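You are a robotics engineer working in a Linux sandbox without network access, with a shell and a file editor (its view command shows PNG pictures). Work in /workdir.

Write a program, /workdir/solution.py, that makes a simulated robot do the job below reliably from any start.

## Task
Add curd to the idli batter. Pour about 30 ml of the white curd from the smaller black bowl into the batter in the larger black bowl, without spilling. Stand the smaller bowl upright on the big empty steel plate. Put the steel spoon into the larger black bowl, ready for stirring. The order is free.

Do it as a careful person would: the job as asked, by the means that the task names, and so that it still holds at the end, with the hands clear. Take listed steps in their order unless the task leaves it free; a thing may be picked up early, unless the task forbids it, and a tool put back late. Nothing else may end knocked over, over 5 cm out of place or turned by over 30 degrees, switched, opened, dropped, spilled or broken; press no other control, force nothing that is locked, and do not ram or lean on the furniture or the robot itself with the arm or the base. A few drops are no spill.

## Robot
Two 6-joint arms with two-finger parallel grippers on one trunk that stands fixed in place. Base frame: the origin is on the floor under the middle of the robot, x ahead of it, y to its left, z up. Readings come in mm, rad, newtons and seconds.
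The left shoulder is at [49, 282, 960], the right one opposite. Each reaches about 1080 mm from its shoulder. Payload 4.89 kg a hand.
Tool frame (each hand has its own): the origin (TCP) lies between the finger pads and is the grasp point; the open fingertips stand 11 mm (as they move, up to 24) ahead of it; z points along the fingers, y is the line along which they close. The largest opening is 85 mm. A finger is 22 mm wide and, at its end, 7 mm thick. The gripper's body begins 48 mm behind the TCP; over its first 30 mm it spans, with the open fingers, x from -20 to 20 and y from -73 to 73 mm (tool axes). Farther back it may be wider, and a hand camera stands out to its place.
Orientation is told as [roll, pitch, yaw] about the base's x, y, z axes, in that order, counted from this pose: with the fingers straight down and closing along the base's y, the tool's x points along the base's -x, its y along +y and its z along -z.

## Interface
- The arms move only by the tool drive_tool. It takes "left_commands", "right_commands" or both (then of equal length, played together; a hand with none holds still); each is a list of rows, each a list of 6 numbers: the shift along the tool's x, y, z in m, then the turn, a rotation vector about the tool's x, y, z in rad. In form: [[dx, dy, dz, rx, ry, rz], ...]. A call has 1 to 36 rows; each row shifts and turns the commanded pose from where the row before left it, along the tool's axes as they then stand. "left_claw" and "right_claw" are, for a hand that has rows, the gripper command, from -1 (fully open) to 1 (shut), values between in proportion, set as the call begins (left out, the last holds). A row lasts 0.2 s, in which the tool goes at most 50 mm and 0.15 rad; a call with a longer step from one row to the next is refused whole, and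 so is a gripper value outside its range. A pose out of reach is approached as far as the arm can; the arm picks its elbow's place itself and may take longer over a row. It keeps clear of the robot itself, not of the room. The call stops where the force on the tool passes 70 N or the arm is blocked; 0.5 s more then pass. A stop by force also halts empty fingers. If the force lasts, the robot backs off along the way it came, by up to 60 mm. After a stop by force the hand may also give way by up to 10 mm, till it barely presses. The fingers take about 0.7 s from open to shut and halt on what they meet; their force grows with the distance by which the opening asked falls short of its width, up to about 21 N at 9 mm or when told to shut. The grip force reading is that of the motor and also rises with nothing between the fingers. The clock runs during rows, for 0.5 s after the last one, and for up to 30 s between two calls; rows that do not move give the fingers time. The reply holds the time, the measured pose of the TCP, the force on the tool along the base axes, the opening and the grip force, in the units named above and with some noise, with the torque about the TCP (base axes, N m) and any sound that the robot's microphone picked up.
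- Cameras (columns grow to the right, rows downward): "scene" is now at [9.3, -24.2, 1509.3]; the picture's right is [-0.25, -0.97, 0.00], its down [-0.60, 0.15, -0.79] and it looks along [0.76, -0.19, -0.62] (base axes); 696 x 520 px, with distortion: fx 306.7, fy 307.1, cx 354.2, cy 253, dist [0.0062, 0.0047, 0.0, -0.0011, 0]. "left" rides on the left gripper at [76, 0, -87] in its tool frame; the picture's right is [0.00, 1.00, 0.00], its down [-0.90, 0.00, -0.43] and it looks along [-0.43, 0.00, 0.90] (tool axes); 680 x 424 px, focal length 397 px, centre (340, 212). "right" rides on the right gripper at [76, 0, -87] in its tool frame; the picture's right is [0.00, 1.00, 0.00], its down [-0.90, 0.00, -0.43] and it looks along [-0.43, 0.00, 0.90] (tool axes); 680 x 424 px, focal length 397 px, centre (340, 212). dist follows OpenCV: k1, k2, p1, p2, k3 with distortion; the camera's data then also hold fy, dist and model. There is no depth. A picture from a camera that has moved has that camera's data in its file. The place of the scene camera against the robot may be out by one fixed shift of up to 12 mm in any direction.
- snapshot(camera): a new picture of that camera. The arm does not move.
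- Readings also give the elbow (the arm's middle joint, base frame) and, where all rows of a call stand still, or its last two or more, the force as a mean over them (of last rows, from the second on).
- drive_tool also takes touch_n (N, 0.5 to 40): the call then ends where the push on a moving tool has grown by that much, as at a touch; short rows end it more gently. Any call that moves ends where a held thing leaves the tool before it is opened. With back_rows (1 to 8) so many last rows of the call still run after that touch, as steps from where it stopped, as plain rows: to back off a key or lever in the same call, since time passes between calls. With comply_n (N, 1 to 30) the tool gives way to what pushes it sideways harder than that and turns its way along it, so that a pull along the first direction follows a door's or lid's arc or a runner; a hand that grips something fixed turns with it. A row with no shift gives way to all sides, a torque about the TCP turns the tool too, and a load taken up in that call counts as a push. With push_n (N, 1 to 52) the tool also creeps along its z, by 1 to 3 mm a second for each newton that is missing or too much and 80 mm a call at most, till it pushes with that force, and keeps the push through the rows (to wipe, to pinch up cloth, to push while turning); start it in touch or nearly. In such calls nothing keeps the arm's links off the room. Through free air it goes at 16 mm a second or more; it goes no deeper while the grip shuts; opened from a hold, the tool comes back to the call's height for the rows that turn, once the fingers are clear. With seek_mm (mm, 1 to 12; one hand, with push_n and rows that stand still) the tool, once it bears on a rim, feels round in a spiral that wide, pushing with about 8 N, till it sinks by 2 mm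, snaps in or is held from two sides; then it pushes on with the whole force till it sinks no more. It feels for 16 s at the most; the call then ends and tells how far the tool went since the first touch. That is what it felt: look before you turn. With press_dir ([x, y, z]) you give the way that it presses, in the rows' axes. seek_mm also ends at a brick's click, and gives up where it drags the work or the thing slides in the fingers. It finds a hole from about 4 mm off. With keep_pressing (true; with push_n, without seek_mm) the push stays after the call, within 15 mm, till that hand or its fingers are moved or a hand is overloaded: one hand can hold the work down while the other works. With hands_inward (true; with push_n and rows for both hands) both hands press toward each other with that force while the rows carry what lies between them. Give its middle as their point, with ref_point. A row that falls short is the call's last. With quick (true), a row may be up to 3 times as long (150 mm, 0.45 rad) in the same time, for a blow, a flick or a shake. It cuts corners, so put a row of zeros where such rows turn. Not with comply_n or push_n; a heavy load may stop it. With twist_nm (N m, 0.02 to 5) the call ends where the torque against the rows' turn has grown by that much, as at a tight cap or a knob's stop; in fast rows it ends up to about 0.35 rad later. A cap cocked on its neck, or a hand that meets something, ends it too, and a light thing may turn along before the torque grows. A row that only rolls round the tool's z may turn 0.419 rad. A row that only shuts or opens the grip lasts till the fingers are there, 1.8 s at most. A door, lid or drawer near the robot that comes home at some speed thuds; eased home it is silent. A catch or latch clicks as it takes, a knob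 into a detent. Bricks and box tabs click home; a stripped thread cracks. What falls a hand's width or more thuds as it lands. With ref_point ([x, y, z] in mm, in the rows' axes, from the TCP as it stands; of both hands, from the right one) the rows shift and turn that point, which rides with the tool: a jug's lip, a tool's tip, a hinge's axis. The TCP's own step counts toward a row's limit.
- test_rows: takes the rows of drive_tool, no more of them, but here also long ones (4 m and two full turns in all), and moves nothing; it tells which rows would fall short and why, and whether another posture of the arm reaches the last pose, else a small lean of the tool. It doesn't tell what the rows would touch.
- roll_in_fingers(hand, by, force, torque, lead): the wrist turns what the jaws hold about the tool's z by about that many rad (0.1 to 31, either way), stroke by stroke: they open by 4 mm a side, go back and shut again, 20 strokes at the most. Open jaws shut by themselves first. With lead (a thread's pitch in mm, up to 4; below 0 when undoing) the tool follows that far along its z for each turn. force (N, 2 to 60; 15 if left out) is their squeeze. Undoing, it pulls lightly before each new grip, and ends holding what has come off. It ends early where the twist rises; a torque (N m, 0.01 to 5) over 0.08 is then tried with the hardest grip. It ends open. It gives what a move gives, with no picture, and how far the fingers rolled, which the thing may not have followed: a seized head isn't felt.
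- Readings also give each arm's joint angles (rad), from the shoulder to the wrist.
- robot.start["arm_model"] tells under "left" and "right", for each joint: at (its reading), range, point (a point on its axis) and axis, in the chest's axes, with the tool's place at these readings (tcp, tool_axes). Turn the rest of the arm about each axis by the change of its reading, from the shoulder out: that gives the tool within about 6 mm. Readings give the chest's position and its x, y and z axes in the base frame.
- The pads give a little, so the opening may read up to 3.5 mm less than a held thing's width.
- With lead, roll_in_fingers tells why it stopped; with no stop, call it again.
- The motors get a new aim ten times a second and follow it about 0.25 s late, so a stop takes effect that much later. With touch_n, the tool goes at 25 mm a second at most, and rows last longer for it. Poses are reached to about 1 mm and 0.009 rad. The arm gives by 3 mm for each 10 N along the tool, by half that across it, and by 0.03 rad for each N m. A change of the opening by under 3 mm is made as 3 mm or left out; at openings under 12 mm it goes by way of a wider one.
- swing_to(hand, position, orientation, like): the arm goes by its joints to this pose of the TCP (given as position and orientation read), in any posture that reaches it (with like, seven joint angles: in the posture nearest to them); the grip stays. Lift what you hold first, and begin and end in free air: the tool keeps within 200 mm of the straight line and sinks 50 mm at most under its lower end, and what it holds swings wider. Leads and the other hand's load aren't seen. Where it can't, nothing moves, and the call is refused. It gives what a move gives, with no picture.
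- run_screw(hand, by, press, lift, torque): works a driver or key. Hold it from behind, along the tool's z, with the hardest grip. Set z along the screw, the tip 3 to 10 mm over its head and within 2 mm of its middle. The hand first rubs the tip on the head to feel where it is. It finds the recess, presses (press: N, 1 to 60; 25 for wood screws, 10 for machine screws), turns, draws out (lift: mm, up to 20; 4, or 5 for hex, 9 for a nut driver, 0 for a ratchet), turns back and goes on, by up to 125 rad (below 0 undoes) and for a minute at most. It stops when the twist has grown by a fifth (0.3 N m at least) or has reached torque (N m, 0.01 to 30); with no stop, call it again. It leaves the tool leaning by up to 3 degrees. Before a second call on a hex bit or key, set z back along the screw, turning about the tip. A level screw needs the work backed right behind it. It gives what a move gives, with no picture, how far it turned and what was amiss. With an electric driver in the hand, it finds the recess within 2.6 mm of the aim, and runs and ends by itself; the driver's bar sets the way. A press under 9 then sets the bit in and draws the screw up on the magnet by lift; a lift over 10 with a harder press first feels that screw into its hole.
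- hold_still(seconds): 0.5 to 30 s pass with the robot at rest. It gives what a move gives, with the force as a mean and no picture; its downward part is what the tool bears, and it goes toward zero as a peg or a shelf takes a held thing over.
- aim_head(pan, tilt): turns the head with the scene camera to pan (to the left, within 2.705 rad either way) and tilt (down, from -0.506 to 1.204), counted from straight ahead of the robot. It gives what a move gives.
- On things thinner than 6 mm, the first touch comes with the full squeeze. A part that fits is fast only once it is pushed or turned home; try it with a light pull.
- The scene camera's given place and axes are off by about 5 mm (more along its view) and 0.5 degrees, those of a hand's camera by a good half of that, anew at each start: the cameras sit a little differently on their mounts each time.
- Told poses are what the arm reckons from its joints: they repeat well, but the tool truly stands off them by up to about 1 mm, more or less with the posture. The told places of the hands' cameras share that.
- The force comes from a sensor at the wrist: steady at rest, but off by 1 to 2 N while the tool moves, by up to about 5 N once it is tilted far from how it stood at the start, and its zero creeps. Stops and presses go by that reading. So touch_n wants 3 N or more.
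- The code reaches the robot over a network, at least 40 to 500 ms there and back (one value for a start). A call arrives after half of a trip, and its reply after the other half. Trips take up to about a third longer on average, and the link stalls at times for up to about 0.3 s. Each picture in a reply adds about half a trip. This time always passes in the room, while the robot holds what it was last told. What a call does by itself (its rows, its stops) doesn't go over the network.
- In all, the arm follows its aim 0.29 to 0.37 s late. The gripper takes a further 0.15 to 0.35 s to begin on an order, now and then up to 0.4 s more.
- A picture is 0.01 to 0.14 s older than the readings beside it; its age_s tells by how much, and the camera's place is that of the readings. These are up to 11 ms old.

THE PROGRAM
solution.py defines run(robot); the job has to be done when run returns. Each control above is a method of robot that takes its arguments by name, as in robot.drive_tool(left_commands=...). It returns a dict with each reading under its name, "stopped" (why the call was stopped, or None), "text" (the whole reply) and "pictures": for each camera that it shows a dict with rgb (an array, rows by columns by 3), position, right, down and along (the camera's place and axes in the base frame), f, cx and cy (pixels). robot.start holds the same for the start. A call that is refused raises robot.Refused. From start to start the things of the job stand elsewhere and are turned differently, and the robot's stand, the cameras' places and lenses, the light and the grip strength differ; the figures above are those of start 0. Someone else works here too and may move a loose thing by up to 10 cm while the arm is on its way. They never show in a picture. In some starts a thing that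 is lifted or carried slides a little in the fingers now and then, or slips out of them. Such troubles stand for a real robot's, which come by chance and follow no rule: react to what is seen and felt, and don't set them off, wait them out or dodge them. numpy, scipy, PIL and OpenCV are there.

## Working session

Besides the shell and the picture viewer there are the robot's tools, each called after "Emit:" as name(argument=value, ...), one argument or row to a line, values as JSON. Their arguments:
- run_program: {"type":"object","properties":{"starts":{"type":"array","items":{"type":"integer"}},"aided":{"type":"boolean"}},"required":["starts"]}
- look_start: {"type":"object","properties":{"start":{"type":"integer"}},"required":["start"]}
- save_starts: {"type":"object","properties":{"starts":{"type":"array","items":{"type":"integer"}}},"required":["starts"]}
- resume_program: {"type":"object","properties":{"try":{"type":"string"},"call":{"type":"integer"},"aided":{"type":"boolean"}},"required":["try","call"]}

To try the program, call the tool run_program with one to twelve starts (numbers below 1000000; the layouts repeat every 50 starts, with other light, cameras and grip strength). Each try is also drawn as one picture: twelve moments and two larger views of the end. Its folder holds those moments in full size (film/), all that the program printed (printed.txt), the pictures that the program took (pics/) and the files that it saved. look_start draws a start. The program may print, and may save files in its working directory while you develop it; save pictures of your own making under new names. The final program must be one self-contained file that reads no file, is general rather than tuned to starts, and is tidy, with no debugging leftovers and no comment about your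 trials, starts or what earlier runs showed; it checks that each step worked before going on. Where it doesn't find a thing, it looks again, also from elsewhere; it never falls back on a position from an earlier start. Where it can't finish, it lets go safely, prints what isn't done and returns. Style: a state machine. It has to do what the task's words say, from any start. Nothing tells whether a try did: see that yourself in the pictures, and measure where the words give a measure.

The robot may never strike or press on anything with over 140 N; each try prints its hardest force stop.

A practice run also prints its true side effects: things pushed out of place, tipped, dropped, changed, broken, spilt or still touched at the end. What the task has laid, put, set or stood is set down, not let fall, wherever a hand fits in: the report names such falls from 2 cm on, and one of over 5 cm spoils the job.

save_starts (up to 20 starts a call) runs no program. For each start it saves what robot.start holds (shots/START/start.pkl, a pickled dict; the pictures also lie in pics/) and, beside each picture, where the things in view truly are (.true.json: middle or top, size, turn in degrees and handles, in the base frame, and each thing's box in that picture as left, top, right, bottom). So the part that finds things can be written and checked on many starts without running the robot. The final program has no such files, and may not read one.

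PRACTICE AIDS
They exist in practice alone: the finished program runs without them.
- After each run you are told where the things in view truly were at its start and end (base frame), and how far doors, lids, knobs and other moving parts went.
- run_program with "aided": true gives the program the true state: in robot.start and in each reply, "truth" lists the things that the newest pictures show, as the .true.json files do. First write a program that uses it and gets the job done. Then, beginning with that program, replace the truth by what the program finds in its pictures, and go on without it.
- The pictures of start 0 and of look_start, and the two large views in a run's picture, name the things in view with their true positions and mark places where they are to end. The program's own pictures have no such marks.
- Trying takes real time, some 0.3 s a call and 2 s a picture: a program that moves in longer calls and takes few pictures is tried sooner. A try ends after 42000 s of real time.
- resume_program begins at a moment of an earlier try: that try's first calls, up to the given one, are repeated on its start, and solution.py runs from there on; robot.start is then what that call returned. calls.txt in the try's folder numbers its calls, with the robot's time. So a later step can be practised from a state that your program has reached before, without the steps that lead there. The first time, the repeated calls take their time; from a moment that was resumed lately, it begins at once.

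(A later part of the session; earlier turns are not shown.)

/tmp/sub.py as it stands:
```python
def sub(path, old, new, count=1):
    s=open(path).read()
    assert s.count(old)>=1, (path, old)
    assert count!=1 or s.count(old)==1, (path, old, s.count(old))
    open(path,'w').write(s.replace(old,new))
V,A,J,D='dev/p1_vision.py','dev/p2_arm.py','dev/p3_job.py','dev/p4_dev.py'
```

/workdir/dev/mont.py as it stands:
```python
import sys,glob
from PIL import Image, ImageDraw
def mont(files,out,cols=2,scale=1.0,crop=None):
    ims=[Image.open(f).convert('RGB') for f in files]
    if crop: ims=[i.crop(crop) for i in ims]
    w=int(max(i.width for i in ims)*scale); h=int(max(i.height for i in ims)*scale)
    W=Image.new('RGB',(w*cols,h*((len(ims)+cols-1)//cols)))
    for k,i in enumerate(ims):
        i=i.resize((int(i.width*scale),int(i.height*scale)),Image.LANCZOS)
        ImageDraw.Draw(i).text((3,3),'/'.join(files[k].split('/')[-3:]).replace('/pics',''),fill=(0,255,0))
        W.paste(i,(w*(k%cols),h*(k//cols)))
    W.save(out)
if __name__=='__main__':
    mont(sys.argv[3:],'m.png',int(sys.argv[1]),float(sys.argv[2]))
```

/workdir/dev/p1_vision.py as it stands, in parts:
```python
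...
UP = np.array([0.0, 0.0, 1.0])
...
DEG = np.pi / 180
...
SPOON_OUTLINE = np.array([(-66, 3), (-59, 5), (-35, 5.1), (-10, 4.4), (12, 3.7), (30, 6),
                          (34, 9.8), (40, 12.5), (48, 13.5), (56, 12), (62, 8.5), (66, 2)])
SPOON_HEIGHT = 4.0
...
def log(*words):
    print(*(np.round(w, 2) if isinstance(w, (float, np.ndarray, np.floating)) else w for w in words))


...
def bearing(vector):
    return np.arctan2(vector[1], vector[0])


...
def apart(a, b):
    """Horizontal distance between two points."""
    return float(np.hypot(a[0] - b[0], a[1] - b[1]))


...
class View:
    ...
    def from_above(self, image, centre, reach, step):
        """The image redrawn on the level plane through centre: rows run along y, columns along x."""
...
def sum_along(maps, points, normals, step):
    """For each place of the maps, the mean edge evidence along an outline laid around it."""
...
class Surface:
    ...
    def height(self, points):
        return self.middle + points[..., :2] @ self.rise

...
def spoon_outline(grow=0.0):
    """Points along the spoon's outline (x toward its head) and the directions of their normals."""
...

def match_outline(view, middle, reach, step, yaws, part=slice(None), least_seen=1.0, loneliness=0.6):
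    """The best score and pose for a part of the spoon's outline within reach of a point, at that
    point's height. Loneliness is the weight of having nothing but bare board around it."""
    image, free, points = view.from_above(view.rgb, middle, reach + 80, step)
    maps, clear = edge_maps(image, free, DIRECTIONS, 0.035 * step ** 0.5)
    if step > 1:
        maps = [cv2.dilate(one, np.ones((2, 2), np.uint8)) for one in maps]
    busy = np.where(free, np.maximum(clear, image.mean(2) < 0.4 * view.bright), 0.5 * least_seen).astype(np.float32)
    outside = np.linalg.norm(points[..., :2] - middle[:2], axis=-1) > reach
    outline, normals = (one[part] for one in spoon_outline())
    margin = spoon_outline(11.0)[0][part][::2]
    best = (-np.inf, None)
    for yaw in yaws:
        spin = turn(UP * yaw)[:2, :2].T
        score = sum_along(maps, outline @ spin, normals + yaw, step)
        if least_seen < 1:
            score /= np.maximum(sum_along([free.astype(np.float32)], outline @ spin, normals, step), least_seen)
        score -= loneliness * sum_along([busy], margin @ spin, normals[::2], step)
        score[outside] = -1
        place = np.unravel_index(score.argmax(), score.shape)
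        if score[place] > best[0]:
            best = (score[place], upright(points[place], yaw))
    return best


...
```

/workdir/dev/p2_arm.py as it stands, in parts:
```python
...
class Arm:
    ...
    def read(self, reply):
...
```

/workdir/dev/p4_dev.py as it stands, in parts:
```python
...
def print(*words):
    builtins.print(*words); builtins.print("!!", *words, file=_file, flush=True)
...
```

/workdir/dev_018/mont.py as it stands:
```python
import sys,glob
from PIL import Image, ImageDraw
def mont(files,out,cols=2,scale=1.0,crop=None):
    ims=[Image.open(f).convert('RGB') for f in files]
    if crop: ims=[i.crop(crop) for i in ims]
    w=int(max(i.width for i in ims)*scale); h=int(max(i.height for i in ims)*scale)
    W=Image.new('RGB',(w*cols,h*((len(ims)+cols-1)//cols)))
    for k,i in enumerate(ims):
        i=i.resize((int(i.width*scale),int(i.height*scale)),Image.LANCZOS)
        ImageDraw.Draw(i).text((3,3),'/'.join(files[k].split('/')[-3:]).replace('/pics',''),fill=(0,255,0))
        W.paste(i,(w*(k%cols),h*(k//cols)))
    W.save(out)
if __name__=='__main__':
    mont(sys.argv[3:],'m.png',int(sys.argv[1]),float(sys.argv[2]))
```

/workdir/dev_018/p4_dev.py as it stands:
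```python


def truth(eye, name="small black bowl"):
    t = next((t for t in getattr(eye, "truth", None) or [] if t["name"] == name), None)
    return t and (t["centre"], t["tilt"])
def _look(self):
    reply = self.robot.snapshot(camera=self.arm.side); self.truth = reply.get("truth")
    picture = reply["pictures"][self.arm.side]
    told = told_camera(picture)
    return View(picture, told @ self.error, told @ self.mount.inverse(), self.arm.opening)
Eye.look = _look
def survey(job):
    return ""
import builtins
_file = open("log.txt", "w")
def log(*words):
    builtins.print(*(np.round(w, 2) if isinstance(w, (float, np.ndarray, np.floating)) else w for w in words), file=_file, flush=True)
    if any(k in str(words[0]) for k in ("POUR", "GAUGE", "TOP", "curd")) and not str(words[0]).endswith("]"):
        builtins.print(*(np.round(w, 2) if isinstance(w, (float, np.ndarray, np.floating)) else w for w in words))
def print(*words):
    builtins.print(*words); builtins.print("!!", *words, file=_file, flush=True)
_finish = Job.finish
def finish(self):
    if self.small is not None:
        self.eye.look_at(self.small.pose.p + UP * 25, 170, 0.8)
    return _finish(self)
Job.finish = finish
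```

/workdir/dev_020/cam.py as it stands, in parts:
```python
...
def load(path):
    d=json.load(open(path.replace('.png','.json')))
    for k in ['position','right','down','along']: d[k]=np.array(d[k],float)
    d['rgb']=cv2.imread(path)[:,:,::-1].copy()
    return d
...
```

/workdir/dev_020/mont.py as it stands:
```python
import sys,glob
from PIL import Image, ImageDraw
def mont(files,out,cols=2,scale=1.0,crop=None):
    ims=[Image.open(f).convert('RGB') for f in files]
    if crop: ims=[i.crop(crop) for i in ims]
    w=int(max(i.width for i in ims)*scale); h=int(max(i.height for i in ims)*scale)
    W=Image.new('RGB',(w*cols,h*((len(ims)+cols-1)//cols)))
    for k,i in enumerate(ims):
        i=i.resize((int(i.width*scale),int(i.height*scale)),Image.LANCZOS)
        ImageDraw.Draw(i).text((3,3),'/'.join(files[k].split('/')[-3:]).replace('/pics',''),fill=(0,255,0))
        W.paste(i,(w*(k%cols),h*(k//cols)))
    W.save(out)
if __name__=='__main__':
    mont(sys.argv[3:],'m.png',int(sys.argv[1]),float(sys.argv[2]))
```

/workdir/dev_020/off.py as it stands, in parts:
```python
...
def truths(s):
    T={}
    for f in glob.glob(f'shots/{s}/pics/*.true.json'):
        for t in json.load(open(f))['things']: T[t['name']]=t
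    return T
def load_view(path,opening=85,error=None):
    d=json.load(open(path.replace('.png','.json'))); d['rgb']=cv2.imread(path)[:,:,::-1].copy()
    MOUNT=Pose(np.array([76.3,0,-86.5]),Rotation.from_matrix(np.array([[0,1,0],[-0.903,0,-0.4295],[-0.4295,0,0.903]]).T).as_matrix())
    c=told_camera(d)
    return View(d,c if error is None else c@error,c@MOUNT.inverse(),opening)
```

```bash
cd /workdir && P=runs/023_start18/pics; python3 dev/mont.py 3 0.75 $P/058_left.png $P/060_left.png $P/063_left.png $P/066_left.png $P/070_left.png $P/074_left.png $P/076_left.png $P/079_left.png $P/082_left.png; grep -h "^spoon" runs/023_start*/log.txt | grep -v plans | cut -c1-12 | tr '\n' ' '
```

```text
spoon 0.71 [ spoon 0.68 [ spoon 0.67 [ spoon 0.67 [ spoon 0.72 [ spoon 0.65 [ spoon 0.59 [ spoon 0.58 [ spoon 0.04 [ spoon 0.46 [ spoon 0.53 [ spoon 0.62 [ spoon 0.73 [ spoon 0.77 [ spoon 0.73 [ spoon 0.65 [ spoon 0.68 [ spoon 0.63 [ spoon 0.62 [ spoon 0.67 [ spoon -0.01  spoon 0.61 [ spoon 0.61 [ spoon 0.58 [ 
```

View /workdir/m.png

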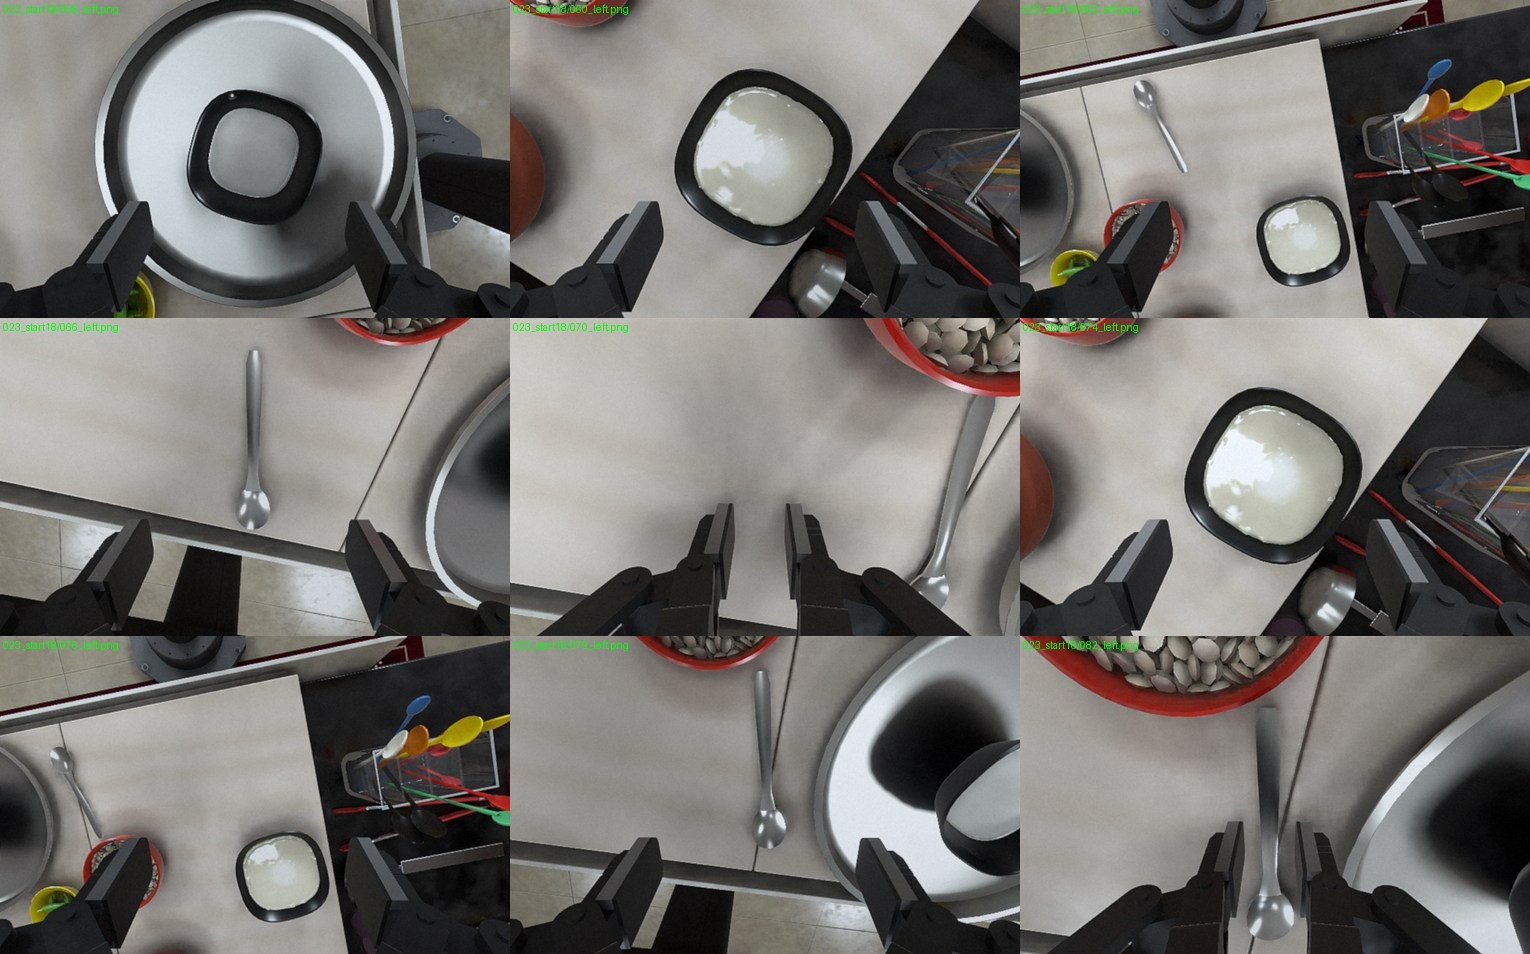

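```bash
cd /workdir && cat dev/off.py; ls dev; ls runs/023_start18/pics | head -12; ls runs | tr '\n' ' '; ls shots | tr '\n' ' '
```

```text
import sys,pickle,glob,json,time
src=''.join(open(f'dev/{p}.py').read() for p in ('p1_vision','p2_arm','p3_job','p4_dev'))
exec(compile(src,'sol','exec'))
np.set_printoptions(precision=2,suppress=True,linewidth=200)
class Fake:
    class Refused(Exception): pass
    def __init__(s,n): s.start=pickle.load(open(f'shots/{n}/start.pkl','rb'))
def truths(s):
    T={}
    for f in glob.glob(f'shots/{s}/pics/*.true.json'):
        for t in json.load(open(f))['things']: T[t['name']]=t
    return T
def load_view(path,opening=85,error=None):
    d=json.load(open(path.replace('.png','.json'))); d['rgb']=cv2.imread(path)[:,:,::-1].copy()
    MOUNT=Pose(np.array([76.3,0,-86.5]),Rotation.from_matrix(np.array([[0,1,0],[-0.903,0,-0.4295],[-0.4295,0,0.903]]).T).as_matrix())
    c=told_camera(d)
    return View(d,c if error is None else c@error,c@MOUNT.inverse(),opening)
b2.py
b3.py
base.py
bundle.py
cam.py
draft1.py
kin.py
mk.sh
mont.py
off.py
p1_vision.py
p2_arm.py
p3_job.py
p4_dev.py
p5_stage.py
prof.py
shape.py
t_clear.py
t_diff.py
t_dip.py
t_h.py
t_held.py
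t_held2.py
t_lay.py
t_left.py
t_list.py
t_mask.py
t_mc.py
t_rest.py
t_route.py
t_runny.py
t_slide.py
t_slide2.py
t_slope.py
t_test.py
t_test1.py
t_test2.py
t_test3.py
t_tops.py
t_track.py
t_why.py
track.py
tv.py
tv2.py
x_calib.py
x_spoon.py
x_weigh.py
000_left.json
000_left.png
000_right.json
000_right.png
000_scene.json
000_scene.png
004_left.json
004_left.png
006_left.json
006_left.png
009_left.json
009_left.png
002_start0 003_start3 004_start10 005_start10 006_start10 007_start10 008_start10 010_start10 011_start10 012_start10 013_start1 013_start2 013_start3 013_start4 013_start5 013_start6 014_start1 014_start3 015_start1 015_start2 015_start6 016_start1 016_start2 016_start4 016_start7 017_start1 017_start2 017_start4 017_start5 018_start10 018_start4 018_start5 018_start7 018_start8 018_start9 019_start11 019_start12 019_start13 019_start14 019_start7 019_start8 020_start15 020_start16 020_start17 020_start18 020_start19 020_start2 020_start5 020_start60 021_start15 021_start18 021_start19 022_start15 022_start16 022_start19 022_start4 023_start15 023_start16 023_start18 023_start19 023_start5 0 1 10 11 12 13 14 15 16 17 18 19 2 3 4 5 50 51 52 53 54 55 56 57 58 59 6 60 61 62 63 64 65 66 67 68 69 7 8 9 
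```

```bash
cd /workdir && cat dev/t_dip.py | head -30; cat runs/023_start18/pics/079_left.json | head -c 700; echo; python3 - <<'E'
import json
d=json.load(open('runs/023_start18/pics/079_left.json')); print(d.keys())
E
```

```text
exec(open('dev/off.py').read())
import builtins,re
P=builtins.print; log=lambda *w: P(*(np.round(x,2) if not isinstance(x,str) else x for x in w),end=' ') if w[0]=='handle' else None
out=[]
for run in sorted(glob.glob('runs/019_*')+glob.glob('runs/02*')):
    L=open(run+'/log.txt').read()
    m=re.findall(r'\nrest ([-\d.]+)',L) or re.findall(r'DROP \d+ way (\d+)',L)
    if not m or ('handle' not in L and 'DROP' not in L) : continue
    way=float(m[-1])*DEG; x,y,z=map(float,re.findall(r'learn large \[(.*?)\]',L)[-1].split())
    f=sorted(glob.glob(run+'/pics/*_left.png'))[-1]; v=load_view(f,85)
    b=find_bowl(v,LARGE,np.array([x,y,z]),40)
    if b is None: P(run,'no bowl'); continue
    P(run,round(way/DEG),end=' '); P(spoon_dips(v,b,way))
    im=cv2.resize(cv2.imread(f),None,fx=.55,fy=.55); cv2.putText(im,run[5:],(5,18),0,.55,(0,255,255),2); out.append(im)
out=out[-16:]
while len(out)%4: out.append(out[0]*0)
cv2.imwrite('m.png',np.vstack([np.hstack(out[k:k+4]) for k in range(0,len(out),4)]))
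{"position": [637.1, -66.2, 1068.1], "right": [0.1593, -0.9872, 0.0028], "down": [-0.8901, -0.1424, 0.4329], "along": [-0.4269, -0.0715, -0.9015], "f": 397.1, "cx": 340.0, "cy": 212.0, "age_s": 0.04}
dict_keys(['position', 'right', 'down', 'along', 'f', 'cx', 'cy', 'age_s'])
```

```bash
cd /workdir && cat > dev/t_spoon.py <<'E'
exec(open('dev/off.py').read())
import builtins,re,os
P=builtins.print; log=lambda *w: None
part=int(sys.argv[1]); res=[]
runs=sorted(glob.glob('runs/019_*')+glob.glob('runs/02*'))[part::2]
for run in runs:
    s=int(run.split('start')[1]); T=truths(s%50) ; sp=T.get('steel spoon')
    c=np.array(sp.get('centre') or sp.get('middle')) if sp else np.zeros(3)
    for f in sorted(glob.glob(run+'/pics/*_left.png'))[1:]:
        v=load_view(f,85); a=v.camera.R[:,2]
        if a[2]>-0.6: continue
        d=(868-v.camera.p[2])/a[2]; at=v.camera.p+a*d
        if d<150: continue
        _,r=match_outline(v,at+UP*SPOON_HEIGHT,260 if d>330 else 130,2.0,np.arange(0,360,4)*DEG)
        yaws=bearing(r.R[:,0])+np.arange(-4,4.1,0.5)*DEG
        sc,seen=match_outline(v,r.p,6,0.8,yaws)
        raw,_=match_outline(v,seen.p,2,0.8,yaws,loneliness=0)
        res.append((f,d,sc,raw,apart(seen.p,c),seen.p[0],seen.p[1]))
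pickle.dump(res,open(f'/tmp/sp{part}.pkl','wb'))
E
(OMP_NUM_THREADS=1 timeout 560 python3 dev/t_spoon.py 0 & OMP_NUM_THREADS=1 timeout 560 python3 dev/t_spoon.py 1; wait); ls /tmp/sp*.pkl
```

```text
/tmp/sp0.pkl
/tmp/sp1.pkl
```

```bash
cd /workdir && python3 - <<'E'
import pickle,numpy as np
r=pickle.load(open('/tmp/sp0.pkl','rb'))+pickle.load(open('/tmp/sp1.pkl','rb'))
print(len(r))
for name,sel in (('close',lambda d:d<330),('wide',lambda d:d>=330)):
    t=sorted(round(float(x[2]),2) for x in r if sel(x[1]) and x[4]<8); print(name,'true',t)
    f=sorted([x for x in r if sel(x[1]) and x[4]>=8],key=lambda x:-x[2])
    print(name,'other',len(f))
    for x in f[:26]: print('  ',x[0][5:],round(x[1]),round(float(x[2]),2),round(float(x[3]),2),round(x[4]),round(x[5]),round(x[6]))
E
```

```text
599
close true [0.28, 0.4, 0.44, 0.48, 0.49, 0.5, 0.51, 0.51, 0.52, 0.52, 0.52, 0.53, 0.53, 0.53, 0.54, 0.55, 0.57, 0.59, 0.6, 0.6, 0.62, 0.63, 0.63, 0.63, 0.64, 0.65, 0.66, 0.66, 0.67, 0.68, 0.69, 0.69, 0.7, 0.71, 0.74, 0.76, 0.77, 0.79, 0.81, 0.81, 0.81]
close other 370
   021_start18/pics/043_left.png 222 0.75 0.85 142 579 147
   020_start19/pics/204_left.png 217 0.74 0.84 58 658 143
   020_start19/pics/164_left.png 218 0.74 0.84 58 657 144
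   020_start19/pics/217_left.png 218 0.74 0.84 58 658 144
   020_start19/pics/230_left.png 218 0.72 0.83 58 658 143
   020_start19/pics/177_left.png 218 0.71 0.84 59 658 143
   020_start19/pics/191_left.png 217 0.71 0.84 59 658 144
   021_start18/pics/067_left.png 222 0.7 0.83 143 581 148
   023_start5/pics/086_left.png 222 0.67 0.85 14 610 243
   022_start15/pics/018_left.png 222 0.64 0.75 8 662 263
   021_start18/pics/035_left.png 284 0.64 0.79 144 582 149
   021_start18/pics/060_left.png 285 0.63 0.79 145 583 149
   023_start15/pics/079_left.png 223 0.63 0.75 9 662 263
   023_start5/pics/101_left.png 223 0.61 0.8 86 629 156
   023_start18/pics/079_left.png 222 0.61 0.84 93 563 -79
   020_start18/pics/077_left.png 220 0.6 0.82 67 562 -52
   021_start15/pics/019_left.png 223 0.6 0.72 10 664 262
   023_start5/pics/096_left.png 245 0.58 0.79 88 631 155
   020_start18/pics/149_left.png 220 0.57 0.8 67 561 -53
   020_start18/pics/121_left.png 220 0.56 0.79 67 561 -52
   020_start18/pics/107_left.png 221 0.56 0.81 68 562 -53
   020_start18/pics/135_left.png 220 0.55 0.79 67 562 -52
   020_start18/pics/092_left.png 219 0.55 0.78 67 562 -52
   019_start11/pics/059_left.png 245 0.52 0.66 141 506 209
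   019_start7/pics/083_left.png 222 0.52 0.68 13 581 99
   020_start16/pics/033_left.png 275 0.5 0.64 244 901 256
wide true [0.4, 0.41, 0.42, 0.42, 0.42, 0.42, 0.43, 0.45, 0.55, 0.55, 0.55, 0.56, 0.56, 0.57, 0.58, 0.58, 0.59, 0.59, 0.6, 0.61, 0.62, 0.62, 0.62, 0.62, 0.63, 0.63, 0.64, 0.64, 0.64, 0.65, 0.65, 0.65, 0.66, 0.66, 0.66, 0.66, 0.67, 0.67, 0.67, 0.68, 0.68, 0.69, 0.69, 0.71, 0.71, 0.72, 0.72, 0.73, 0.75, 0.76, 0.76, 0.77]
wide other 136
   020_start19/pics/175_left.png 395 0.75 0.86 57 657 143
   020_start19/pics/188_left.png 395 0.75 0.87 57 656 143
   020_start19/pics/215_left.png 395 0.74 0.87 57 656 143
   020_start19/pics/228_left.png 395 0.74 0.88 56 656 143
   020_start19/pics/202_left.png 396 0.74 0.87 57 656 143
   021_start18/pics/040_left.png 400 0.7 0.84 144 579 149
   020_start19/pics/162_left.png 394 0.69 0.8 57 657 142
   021_start18/pics/065_left.png 400 0.68 0.83 145 581 150
   023_start5/pics/084_left.png 399 0.62 0.79 15 610 245
   023_start5/pics/098_left.png 399 0.62 0.77 86 631 157
   020_start18/pics/104_left.png 396 0.6 0.82 70 558 -56
   020_start18/pics/133_left.png 397 0.58 0.79 70 558 -56
   020_start18/pics/089_left.png 398 0.58 0.81 70 560 -56
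   020_start18/pics/119_left.png 397 0.56 0.8 70 558 -56
   020_start18/pics/147_left.png 397 0.56 0.8 70 559 -56
   019_start7/pics/080_left.png 400 0.56 0.78 13 581 94
   020_start18/pics/074_left.png 398 0.55 0.74 65 559 -51
   023_start18/pics/076_left.png 400 0.49 0.68 91 559 -78
   020_start16/pics/004_left.png 402 0.47 0.66 243 498 -12
   020_start19/pics/004_left.png 402 0.47 0.67 119 501 60
   022_start15/pics/097_left.png 402 0.45 0.67 209 549 91
   019_start7/pics/004_left.png 402 0.45 0.67 130 507 -18
   022_start15/pics/084_left.png 399 0.43 0.63 111 546 268
   020_start5/pics/004_left.png 402 0.43 0.67 239 501 17
   022_start4/pics/049_left.png 399 0.41 0.66 567 498 -316
   022_start16/pics/051_left.png 401 0.41 0.63 174 509 156
```

```bash
cd /workdir && cat > dev/t_spoon2.py <<'E'
exec(open('dev/off.py').read())
import builtins,re,os
P=builtins.print; log=lambda *w: None
r=pickle.load(open('/tmp/sp0.pkl','rb'))+pickle.load(open('/tmp/sp1.pkl','rb'))
r=sorted([x for x in r if x[2]>0.24 or x[4]<8],key=lambda x:-x[2])
P(len(r))
out=[];along=spoon_outline()[0][:,0]
for x in r[int(sys.argv[1])::2]:
    v=load_view(x[0],85); at=np.array([x[5],x[6],872.])
    _,rough=match_outline(v,at,6,2.0,np.arange(0,360,4)*DEG)
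    sc,seen=match_outline(v,rough.p,6,0.8,bearing(rough.R[:,0])+np.arange(-4,4.1,0.5)*DEG)
    y=[bearing(seen.R[:,0])]
    feats=[match_outline(v,seen.p,1.0,0.8,y,part,loneliness=0)[0] for part in (slice(None),along>30,along<30,along>52)]
    img,free,_=v.from_above(v.rgb,seen.p,80,0.8)
    M=cv2.getRotationMatrix2D((100,100),y[0]/DEG,1); crop=cv2.warpAffine(img,M,(200,200))[70:130]
    out.append((x,sc,feats,(crop[:,:,::-1]*255).astype(np.uint8)))
pickle.dump(out,open(f'/tmp/spf{sys.argv[1]}.pkl','wb'))
E
(OMP_NUM_THREADS=1 timeout 560 python3 dev/t_spoon2.py 0 & OMP_NUM_THREADS=1 timeout 560 python3 dev/t_spoon2.py 1; wait); python3 - <<'E'
import pickle,numpy as np,cv2
o=pickle.load(open('/tmp/spf0.pkl','rb'))+pickle.load(open('/tmp/spf1.pkl','rb'))
o=sorted([x for x in o if x[1]<0.56],key=lambda x:-x[1]); print(len(o))
ims=[]
for x,sc,f,im in o[:112]:
    im=np.vstack([im,np.zeros((14,200,3),np.uint8)]); cv2.putText(im,f"{x[1]:.0f} s{sc*100:.0f} a{f[0]*100:.0f} H{f[1]*100:.0f} h{f[2]*100:.0f} t{f[3]*100:.0f}",(1,71),0,.4,(0,255,255),1); ims.append(im)
while len(ims)%8: ims.append(ims[0]*0)
cv2.imwrite('/workdir/m.png',np.vstack([np.hstack(ims[k:k+8]) for k in range(0,len(ims),8)]))
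E
```

```text
412
412
309
```

View /workdir/m.png

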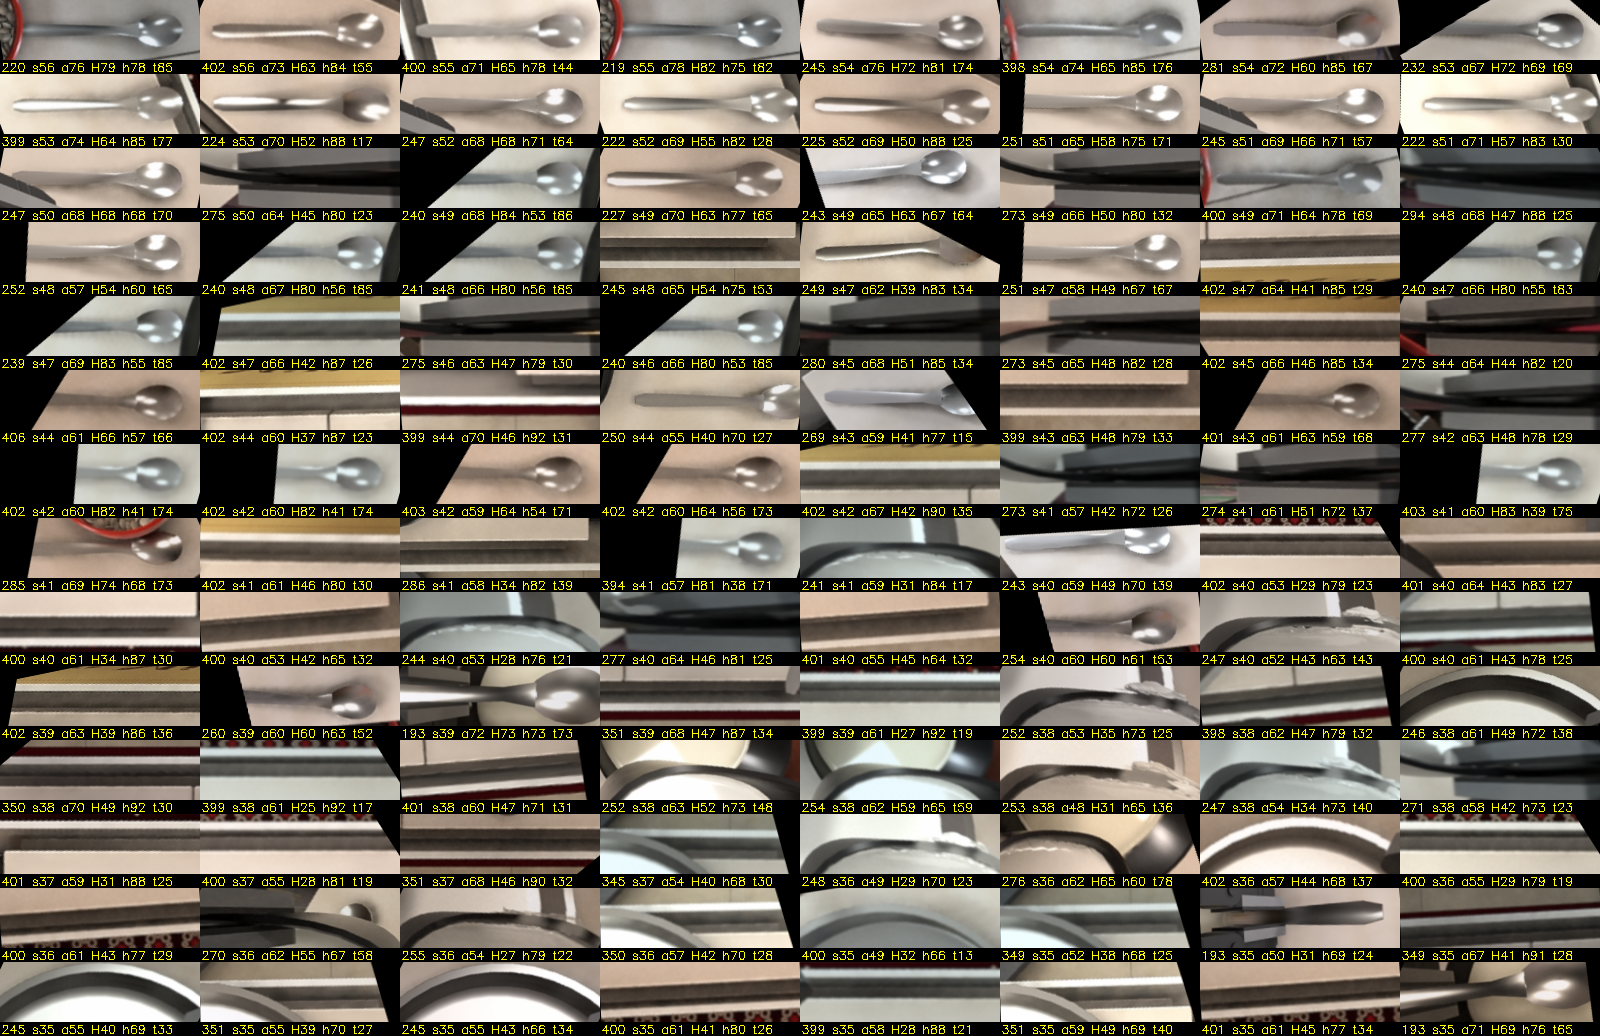

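```bash
cd /workdir && python3 - <<'E'
exec(open('/tmp/sub.py').read())
sub(V,'''def match_outline(view, middle, reach, step, yaws, part=slice(None), least_seen=1.0, loneliness=0.6):
    """The best score and pose for a part of the spoon's outline within reach of a point, at that
    point's height. Loneliness is the weight of having nothing but bare board around it."""''','''def match_outline(view, middle, reach, step, yaws, part=slice(None), least_seen=1.0, loneliness=0.4):
    """The best score and pose for a part of the spoon's outline within reach of a point, at that
    point's height. Loneliness is the weight of having bare board around it, and no edges that
    run on past its ends."""''')
sub(V,'''    margin = spoon_outline(11.0)[0][part][::2]
''','''    margin = spoon_outline(11.0)[0][part][::2]
    past_ends = np.array(list(itertools.product((-84, -78, -72, 72, 78, 84), (-4.5, 4.5))))
''')
sub(V,'''        score -= loneliness * sum_along([busy], margin @ spin, normals[::2], step)
''','''        score -= loneliness * (sum_along([busy], margin @ spin, normals[::2], step)
                               + sum_along(maps, past_ends @ spin, np.full(len(past_ends), yaw + np.pi / 2), step))
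''')
sub(V,"image, free, points = view.from_above(view.rgb, middle, reach + 80, step)","image, free, points = view.from_above(view.rgb, middle, reach + 88, step)")
E
(OMP_NUM_THREADS=1 timeout 560 python3 dev/t_spoon.py 0 & OMP_NUM_THREADS=1 timeout 560 python3 dev/t_spoon.py 1; wait)
```

```text
(no output)
```

```bash
cd /workdir && (OMP_NUM_THREADS=1 timeout 560 python3 dev/t_spoon2.py 0 & OMP_NUM_THREADS=1 timeout 560 python3 dev/t_spoon2.py 1; wait); python3 - <<'E'
import pickle,numpy as np,cv2
o=pickle.load(open('/tmp/spf0.pkl','rb'))+pickle.load(open('/tmp/spf1.pkl','rb'))
o=sorted([x for x in o if x[1]<0.6],key=lambda x:-x[1]); print(len(o))
ims=[]
for x,sc,f,im in o[:104]:
    im=np.vstack([im,np.zeros((14,200,3),np.uint8)]); cv2.putText(im,f"{x[1]:.0f} s{sc*100:.0f} a{f[0]*100:.0f} H{f[1]*100:.0f} h{f[2]*100:.0f} t{f[3]*100:.0f}",(1,71),0,.4,(0,255,255),1); ims.append(im)
while len(ims)%8: ims.append(ims[0]*0)
cv2.imwrite('/workdir/m.png',np.vstack([np.hstack(ims[k:k+8]) for k in range(0,len(ims),8)]))
E
```

```text
505
505
396
```

View /workdir/m.png

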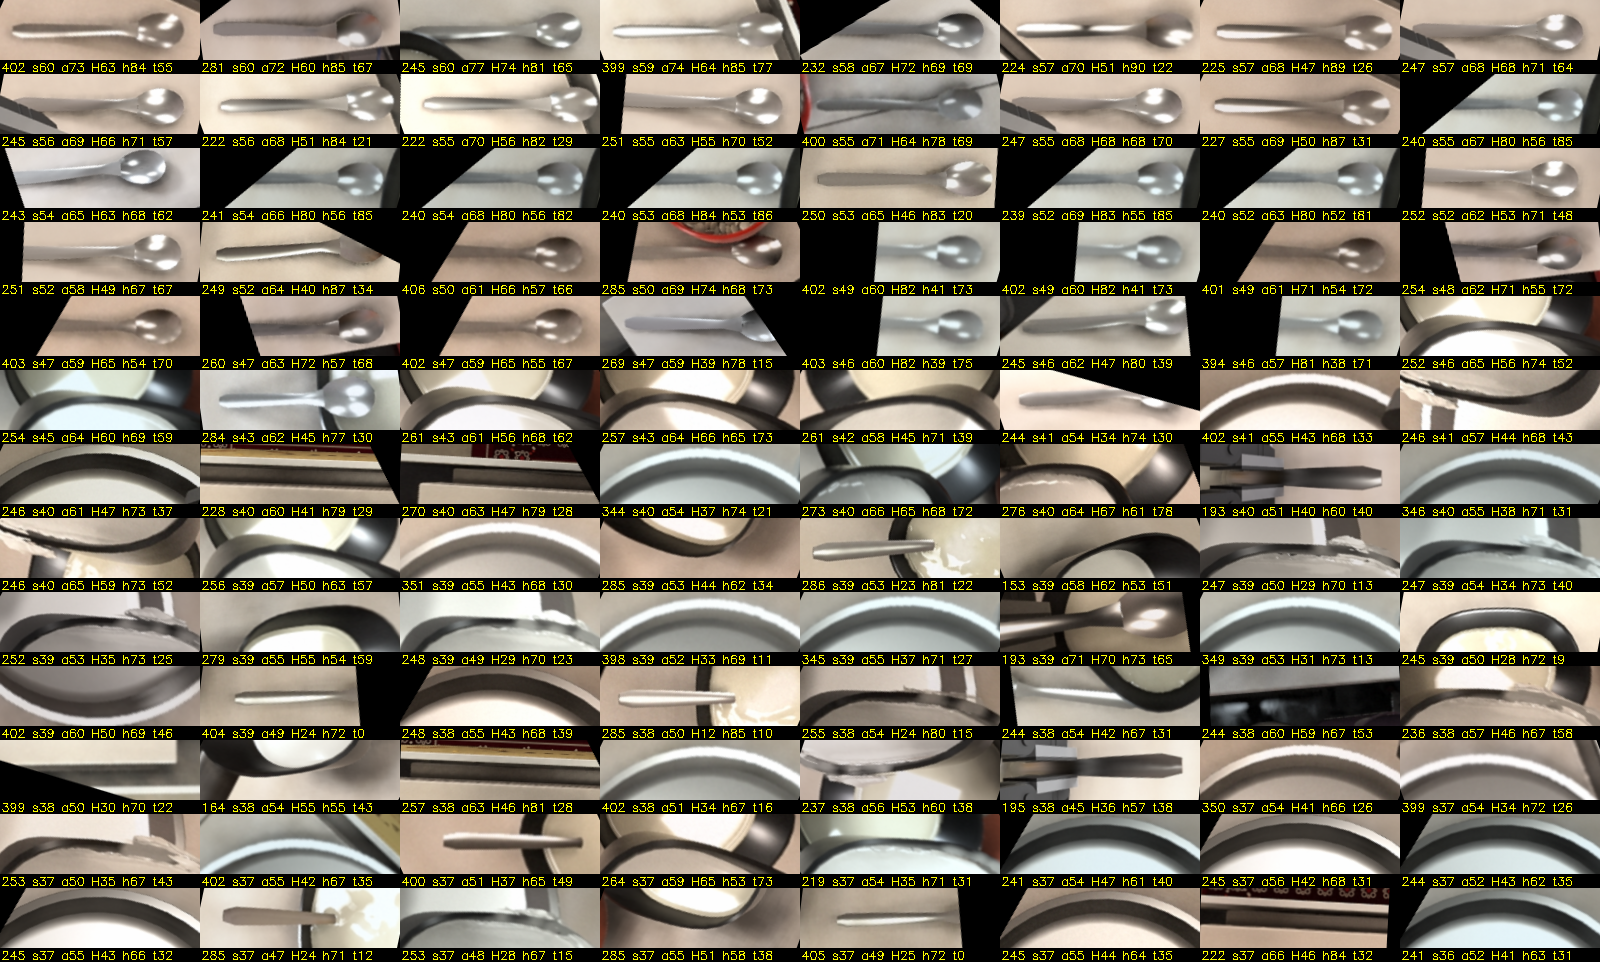

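```bash
cd /workdir && cat > dev/t_spoon3.py <<'E'
exec(open('dev/off.py').read())
import builtins,re,os
P=builtins.print; log=lambda *w: None
r=pickle.load(open('/tmp/sp0.pkl','rb'))+pickle.load(open('/tmp/sp1.pkl','rb'))
r=[x for x in r if x[4]<13 and x[2]>0.5 and x[1]<260]
W=float(sys.argv[1])
def spoon_outline(grow=0.0):
    corners = np.concatenate([SPOON_OUTLINE, SPOON_OUTLINE[::-1] * [1, -1], SPOON_OUTLINE[:1]])
    along=(corners[1:, 0] + corners[:-1, 0])/2
    lengths = np.linalg.norm(np.diff(corners, axis=0), axis=1) * np.select([along>30,along<-65],[2,W],1)
    marks = np.concatenate([[0], lengths.cumsum()])
    at = np.linspace(0, marks[-1], 80, endpoint=False)
    points = np.stack([np.interp(at, marks, corners[:, k]) for k in (0, 1)], 1)
    tangents = np.roll(points, -1, 0) - np.roll(points, 1, 0)
    normals = np.arctan2(tangents[:, 0], -tangents[:, 1])
    return points + grow * np.stack([np.cos(normals), np.sin(normals)], 1), normals
E=[];S=[]
for x in sorted(r):
    s=int(x[0].split('start')[1].split('/')[0]); sp=truths(s%50)['steel spoon']; c=np.array(sp.get('centre') or sp.get('middle'))
    v=load_view(x[0],85); at=np.array([x[5],x[6],872.])
    _,rough=match_outline(v,at,20,2.0,np.arange(0,360,4)*DEG)
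    sc,seen=match_outline(v,rough.p,float(sys.argv[2]),0.8,bearing(rough.R[:,0])+np.arange(-4,4.1,0.5)*DEG)
    E.append(((seen.p-c)@seen.R)[0]); S.append(sc)
P(W,np.round(E).astype(int),np.std(E).round(1)); P(np.round(np.array(S)*100).astype(int))
E
(OMP_NUM_THREADS=1 python3 dev/t_spoon3.py 1 6 & OMP_NUM_THREADS=1 python3 dev/t_spoon3.py 6 6; wait; OMP_NUM_THREADS=1 python3 dev/t_spoon3.py 1 12 & OMP_NUM_THREADS=1 python3 dev/t_spoon3.py 6 12; wait)
```

```text
6.0 [ -1   3  -2  -2   0  -3   3   3   3   0 -10   1   0   5   0   5   7  -1  -3  -2  -1   2   1  -3   6   4  -1  -1   3  -2   5   7  -1  -1  -3   4   5   7  -1  -1   2] 3.4
[51 62 63 62 71 52 66 68 64 55 57 55 67 62 45 49 68 51 54 63 80 72 70 67 70 63 68 79 63 50 51 67 81 63 62 65 51 65 68 80 70]
1.0 [  1   3  -1   0  -1  -1   2   2   3  -2 -11  -1   1   7   0   3   6   0  -3  -1   0   2   2  -2   5   7  -1   0   8  -1   4   7  -1  -1  -5   7   5   8  -2  -1   2] 3.8
[52 63 65 64 75 57 73 74 68 55 56 58 72 62 52 56 70 55 57 69 82 79 72 71 76 64 68 84 66 55 57 68 84 62 61 65 55 67 70 83 70]
1.0 [ 1  4 -2 -1 -1  2  3  3  3  9 -3  0  2  7  0  4  5  1 -2  0 -1  2  2 -2  5  8 -1 -1  8  0  4  4 -1 -2  2  3  4  7 -2 -1  2] 3.1
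[53 64 63 64 74 58 73 75 68 56 59 60 71 62 51 57 68 55 57 66 81 80 72 72 75 64 67 84 65 56 55 68 84 61 63 65 58 67 68 84 71]
6.0 [  0   2  -1  -2  -1  -3   2   3   3   0 -10   0   1   3   2   4   6   0  -2  -1  -1   3   2  -3   6   4  -1  -2   3   3   5   5  -2  -2  -4   3   7   7  -1  -2   2] 3.4
[54 60 62 62 71 52 65 67 65 54 56 55 68 61 45 48 67 51 53 65 78 74 72 68 70 63 65 80 64 49 51 65 80 62 61 65 50 66 65 80 68]
```

```bash
cd /workdir && for r in runs/01[89]_* runs/02[03]_*; do python3 - "$r" <<'E'
import sys,re
r=sys.argv[1]; st=''; out=[]; last=None
for l in open(r+'/log.txt'):
    m=re.match(r'\[(\d+)\] (\w+)',l)
    if m:
        st=m.group(2)
        if st=='grip_bowl': last=None
    m=re.match(r'held depth ([-\d.]+)',l)
    if m:
        d=float(m.group(1))
        if last is None: out.append(f'|{d:.0f}')
        elif last-d>1.8: out.append(f'{st}:{last:.1f}>{d:.1f}')
        last=d
    if l.startswith('!!') and 'About' not in l: out.append('!'+l[3:60].strip())
print(r[5:],' '.join(out)[:330])
E
done
```

```text
018_start10 !aim: the left hand did not get where it should (stopped i !grip_spoon: the spoon is not under the fingers
018_start4 !grip_spoon: the spoon is not under the fingers
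018_start5 !aim: the small bowl has slid toward the fingertips
018_start7 
018_start8 !aim: the left hand did not get where it should (stopped i !aim: the small bowl has slid toward the fingertips !lay_spoon: the left hand did not get where it should (sto
018_start9 
019_start11 
019_start12 !Not done: making sure of the amount poured.
019_start13 
019_start14 
019_start7 !lay_spoon: the left hand did not get where it should (sto
019_start8 
020_start15 !grip_bowl: the fingers did not get the small bowl's wall |17
020_start16 |18
020_start17 |18 pour:18.1>15.4 stand_bowl:16.1>10.0 !lay_spoon: the left hand did not get where it should (sto
020_start18 |18 !grip_spoon: the spoon is not under the fingers !grip_spoon: the fingertips did not come down on the board !grip_spoon: the fingertips did not come down on the board !grip_spoon: the fingertips did not come down on the board !grip_spoon: the fingertips did not come down on the board !grip_spoon: the fingertips did not come d
020_start19 |16 |24 |21 !grip_spoon: the spoon is not under the fingers !grip_spoon: the fingertips did not come down on the board !grip_spoon: the fingertips did not come down on the board !grip_spoon: the fingertips did not come down on the board !grip_spoon: the fingertips did not come down on the board !grip_spoon: the fingertips did no
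020_start2 |20 aim:19.4>17.5 pour:17.5>15.6
020_start5 |16 stand_bowl:15.9>12.1 !lay_spoon: the left hand did not get where it should (sto !lay_spoon: the left hand did not get where it should (sto !Not done: putting the spoon into the large bowl.
020_start60 |17 lift_bowl:17.4>12.3 aim:12.3>7.6 !aim: the small bowl has slid toward the fingertips |17 aim:16.9>11.7
023_start15 |15
023_start16 |18
023_start18 |18 !grip_spoon: the spoon is not under the fingers
023_start19 |17
023_start5 |16 lift_bowl:16.2>13.2 stand_bowl:13.1>5.8 !lay_spoon: the left hand did not get where it should (sto !grip_spoon: the spoon is not under the fingers
```

```bash
cd /workdir && for r in runs/018_start8 runs/018_start10 runs/020_start5; do echo == $r; grep -n -i "stopped\|!!\|^\[\|held\|SLID" $r/log.txt | cut -c1-170 | head -50; done; ls runs/018_start8
```

```text
== runs/018_start8
1:[0] park
2:[0] next_task
3:[0] find_plate
5:[8] next_task
6:[8] find_batter
9:[16] find_curd
13:[24] grip_bowl
17:held 52 52 depth 15.28 [ 0.29  0.08 -0.1 ]
18:[36] aim
20:stopped: stopped in row 7 (left hand): the held thing left the tool; the comman
21:!! aim: the left hand did not get where it should (stopped in row 7 (left hand): the held thing left the tool; the commanded pose is now the measured one)
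22:[38] recover
23:[38] next_task
24:[38] find_batter
26:[47] find_curd
28:[56] grip_bowl
32:held 12 12 depth 18.76 [ 0.01 -0.07  0.28]
33:[67] aim
35:held 9 19 depth 11.76 [ 0.01 -0.07  0.28]
37:!! aim: the small bowl has slid toward the fingertips
38:[71] recover
39:[71] put_back
40:stopped: stopped in row 9 (left hand): the force on the tool changed by as much
42:[83] next_task
43:[83] find_batter
45:[89] find_curd
48:[95] grip_bowl
52:held 9 9 depth 24.15 [-0.11 -0.06  0.14]
53:[107] aim
55:held 9 9 depth 24.15 [-0.11 -0.06  0.14]
57:[112] pour
58:held 6 6 depth 24.15 [-0.11 -0.06  0.14]
60:held 5 9 depth 24.15 [-0.11 -0.06  0.14]
62:[127.0] POUR tilt 55.6 gauge -8.55 ([670.0, 234.0, 966.0], 51)
63:held 2 6 depth 24.15 [-0.11 -0.06  0.14]
65:[129.8] POUR tilt 55.6 gauge -8.48 ([670.0, 234.0, 966.0], 51)
66:[136] check_pour
67:held 7 7 depth 24.15 [-0.11 -0.06  0.14]
70:[138] stand_bowl
71:held 7 7 depth 24.15 [-0.11 -0.06  0.14]
73:stopped: stopped in row 9 (left hand): the force on the tool changed by as much
75:[153] check_bowl
78:[156] next_task
79:[156] find_spoon
83:[163] grip_spoon
87:stopped: stopped in row 10 (left hand): the force on the tool changed by as muc
90:[182] lay_spoon
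92:stopped: stopped in row 6 (left hand): the held thing left the tool; the comman
93:!! lay_spoon: the left hand did not get where it should (stopped in row 6 (left hand): the held thing left the tool; the commanded pose is now the measured one)
94:[184] recover
== runs/018_start10
1:[0] park
2:[0] next_task
3:[0] find_plate
5:[7] next_task
6:[7] find_batter
9:[16] find_curd
13:[25] grip_bowl
18:held 13 13 depth 16.15 [0.68 0.93 0.02]
19:[39] aim
21:stopped: stopped in row 5 (left hand): the held thing left the tool; the comman
22:!! aim: the left hand did not get where it should (stopped in row 5 (left hand): the held thing left the tool; the commanded pose is now the measured one)
23:[41] recover
24:[41] next_task
25:[41] find_batter
27:[49] find_curd
30:[55] grip_bowl
35:held 22 22 depth 17.27 [ 1.02  0.55 -0.4 ]
36:[69] aim
38:held 66 66 depth 17.01 [ 1.08  0.51 -0.41]
40:[73] pour
41:held 32 32 depth 17.01 [ 1.08  0.51 -0.41]
43:held 16 16 depth 17.01 [ 1.08  0.51 -0.41]
45:[89.3] POUR tilt 57.31 gauge 32.21 ([680.0, 199.0, 967.0], 57)
46:held 15 15 depth 17.01 [ 1.08  0.51 -0.41]
48:[92.6] POUR tilt 57.31 gauge 29.29 ([680.0, 199.0, 967.0], 57)
49:[100] check_pour
50:held 21 21 depth 17.01 [ 1.08  0.51 -0.41]
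53:[102] stand_bowl
54:held 23 23 depth 17.01 [ 1.08  0.51 -0.41]
56:stopped: stopped in row 6 (left hand): the force on the tool changed by as much
58:[118] check_bowl
61:[122] next_task
62:[122] find_spoon
66:[130] grip_spoon
70:!! grip_spoon: the spoon is not under the fingers
71:[140] recover
72:[142] next_task
73:[142] find_spoon
77:[150] grip_spoon
81:stopped: stopped in row 14 (left hand): the force on the tool changed by as muc
84:[168] lay_spoon
88:[180] check_spoon
91:[186] next_task
92:[186] finish
== runs/020_start5
1:[0] park
2:[0] next_task
3:[0] find_plate
5:[7] next_task
6:[7] find_batter
9:[15] find_curd
13:[23] grip_bowl
18:[33] lift_bowl
20:held depth 15.71 [ 0.83  0.08 -0.05]
24:held depth 15.66 [ 1.01  0.11 -0.05]
27:[37] aim
30:held depth 15.19 [ 1.23  0.2  -0.08]
34:[40] pour
36:held depth 15.38 [ 1.26  0.2  -0.08]
40:[58.4] POUR tilt 57.81 runny False 9.85 ([728.0, 207.0, 967.0], 57)
42:held depth 15.89 [ 1.53  0.25 -0.07]
44:[65] stand_bowl
46:held depth 12.08 [ 1.51  0.22 -0.05]
49:SLID 15.89 12.08 [ 0.64 -0.94  0.52]
51:stopped: stopped in row 9 (left hand): the force on the tool changed by as much
53:[81] check_bowl
56:[84] next_task
57:[84] check_pour
59:!! About 34 ml of curd have been poured.
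61:[87] next_task
62:[87] find_spoon
66:[94] grip_spoon
70:stopped: stopped in row 12 (left hand): the force on the tool changed by as muc
73:[111] lay_spoon
75:stopped: stopped in row 4 (left hand): the held thing left the tool; the comman
76:!! lay_spoon: the left hand did not get where it should (stopped in row 4 (left hand): the held thing left the tool; the commanded pose is now the measured one)
77:[112] recover
78:[114] next_task
79:[114] find_spoon
83:[120] grip_spoon
87:stopped: stopped in row 12 (left hand): the force on the tool changed by as muc
90:[137] lay_spoon
92:stopped: stopped in row 18 (left hand): the held thing left the tool; the comma
93:!! lay_spoon: the left hand did not get where it should (stopped in row 18 (left hand): the held thing left the tool; the commanded pose is now the measured one)
94:[141] recover
95:[141] next_task
96:[141] find_spoon
108:[181] give_up
109:[181] recover
110:[181] next_task
111:[181] finish
112:!! Not done: putting the spoon into the large bowl.
calls.txt
film
film.png
log.txt
pics
printed.txt
solution.py
```

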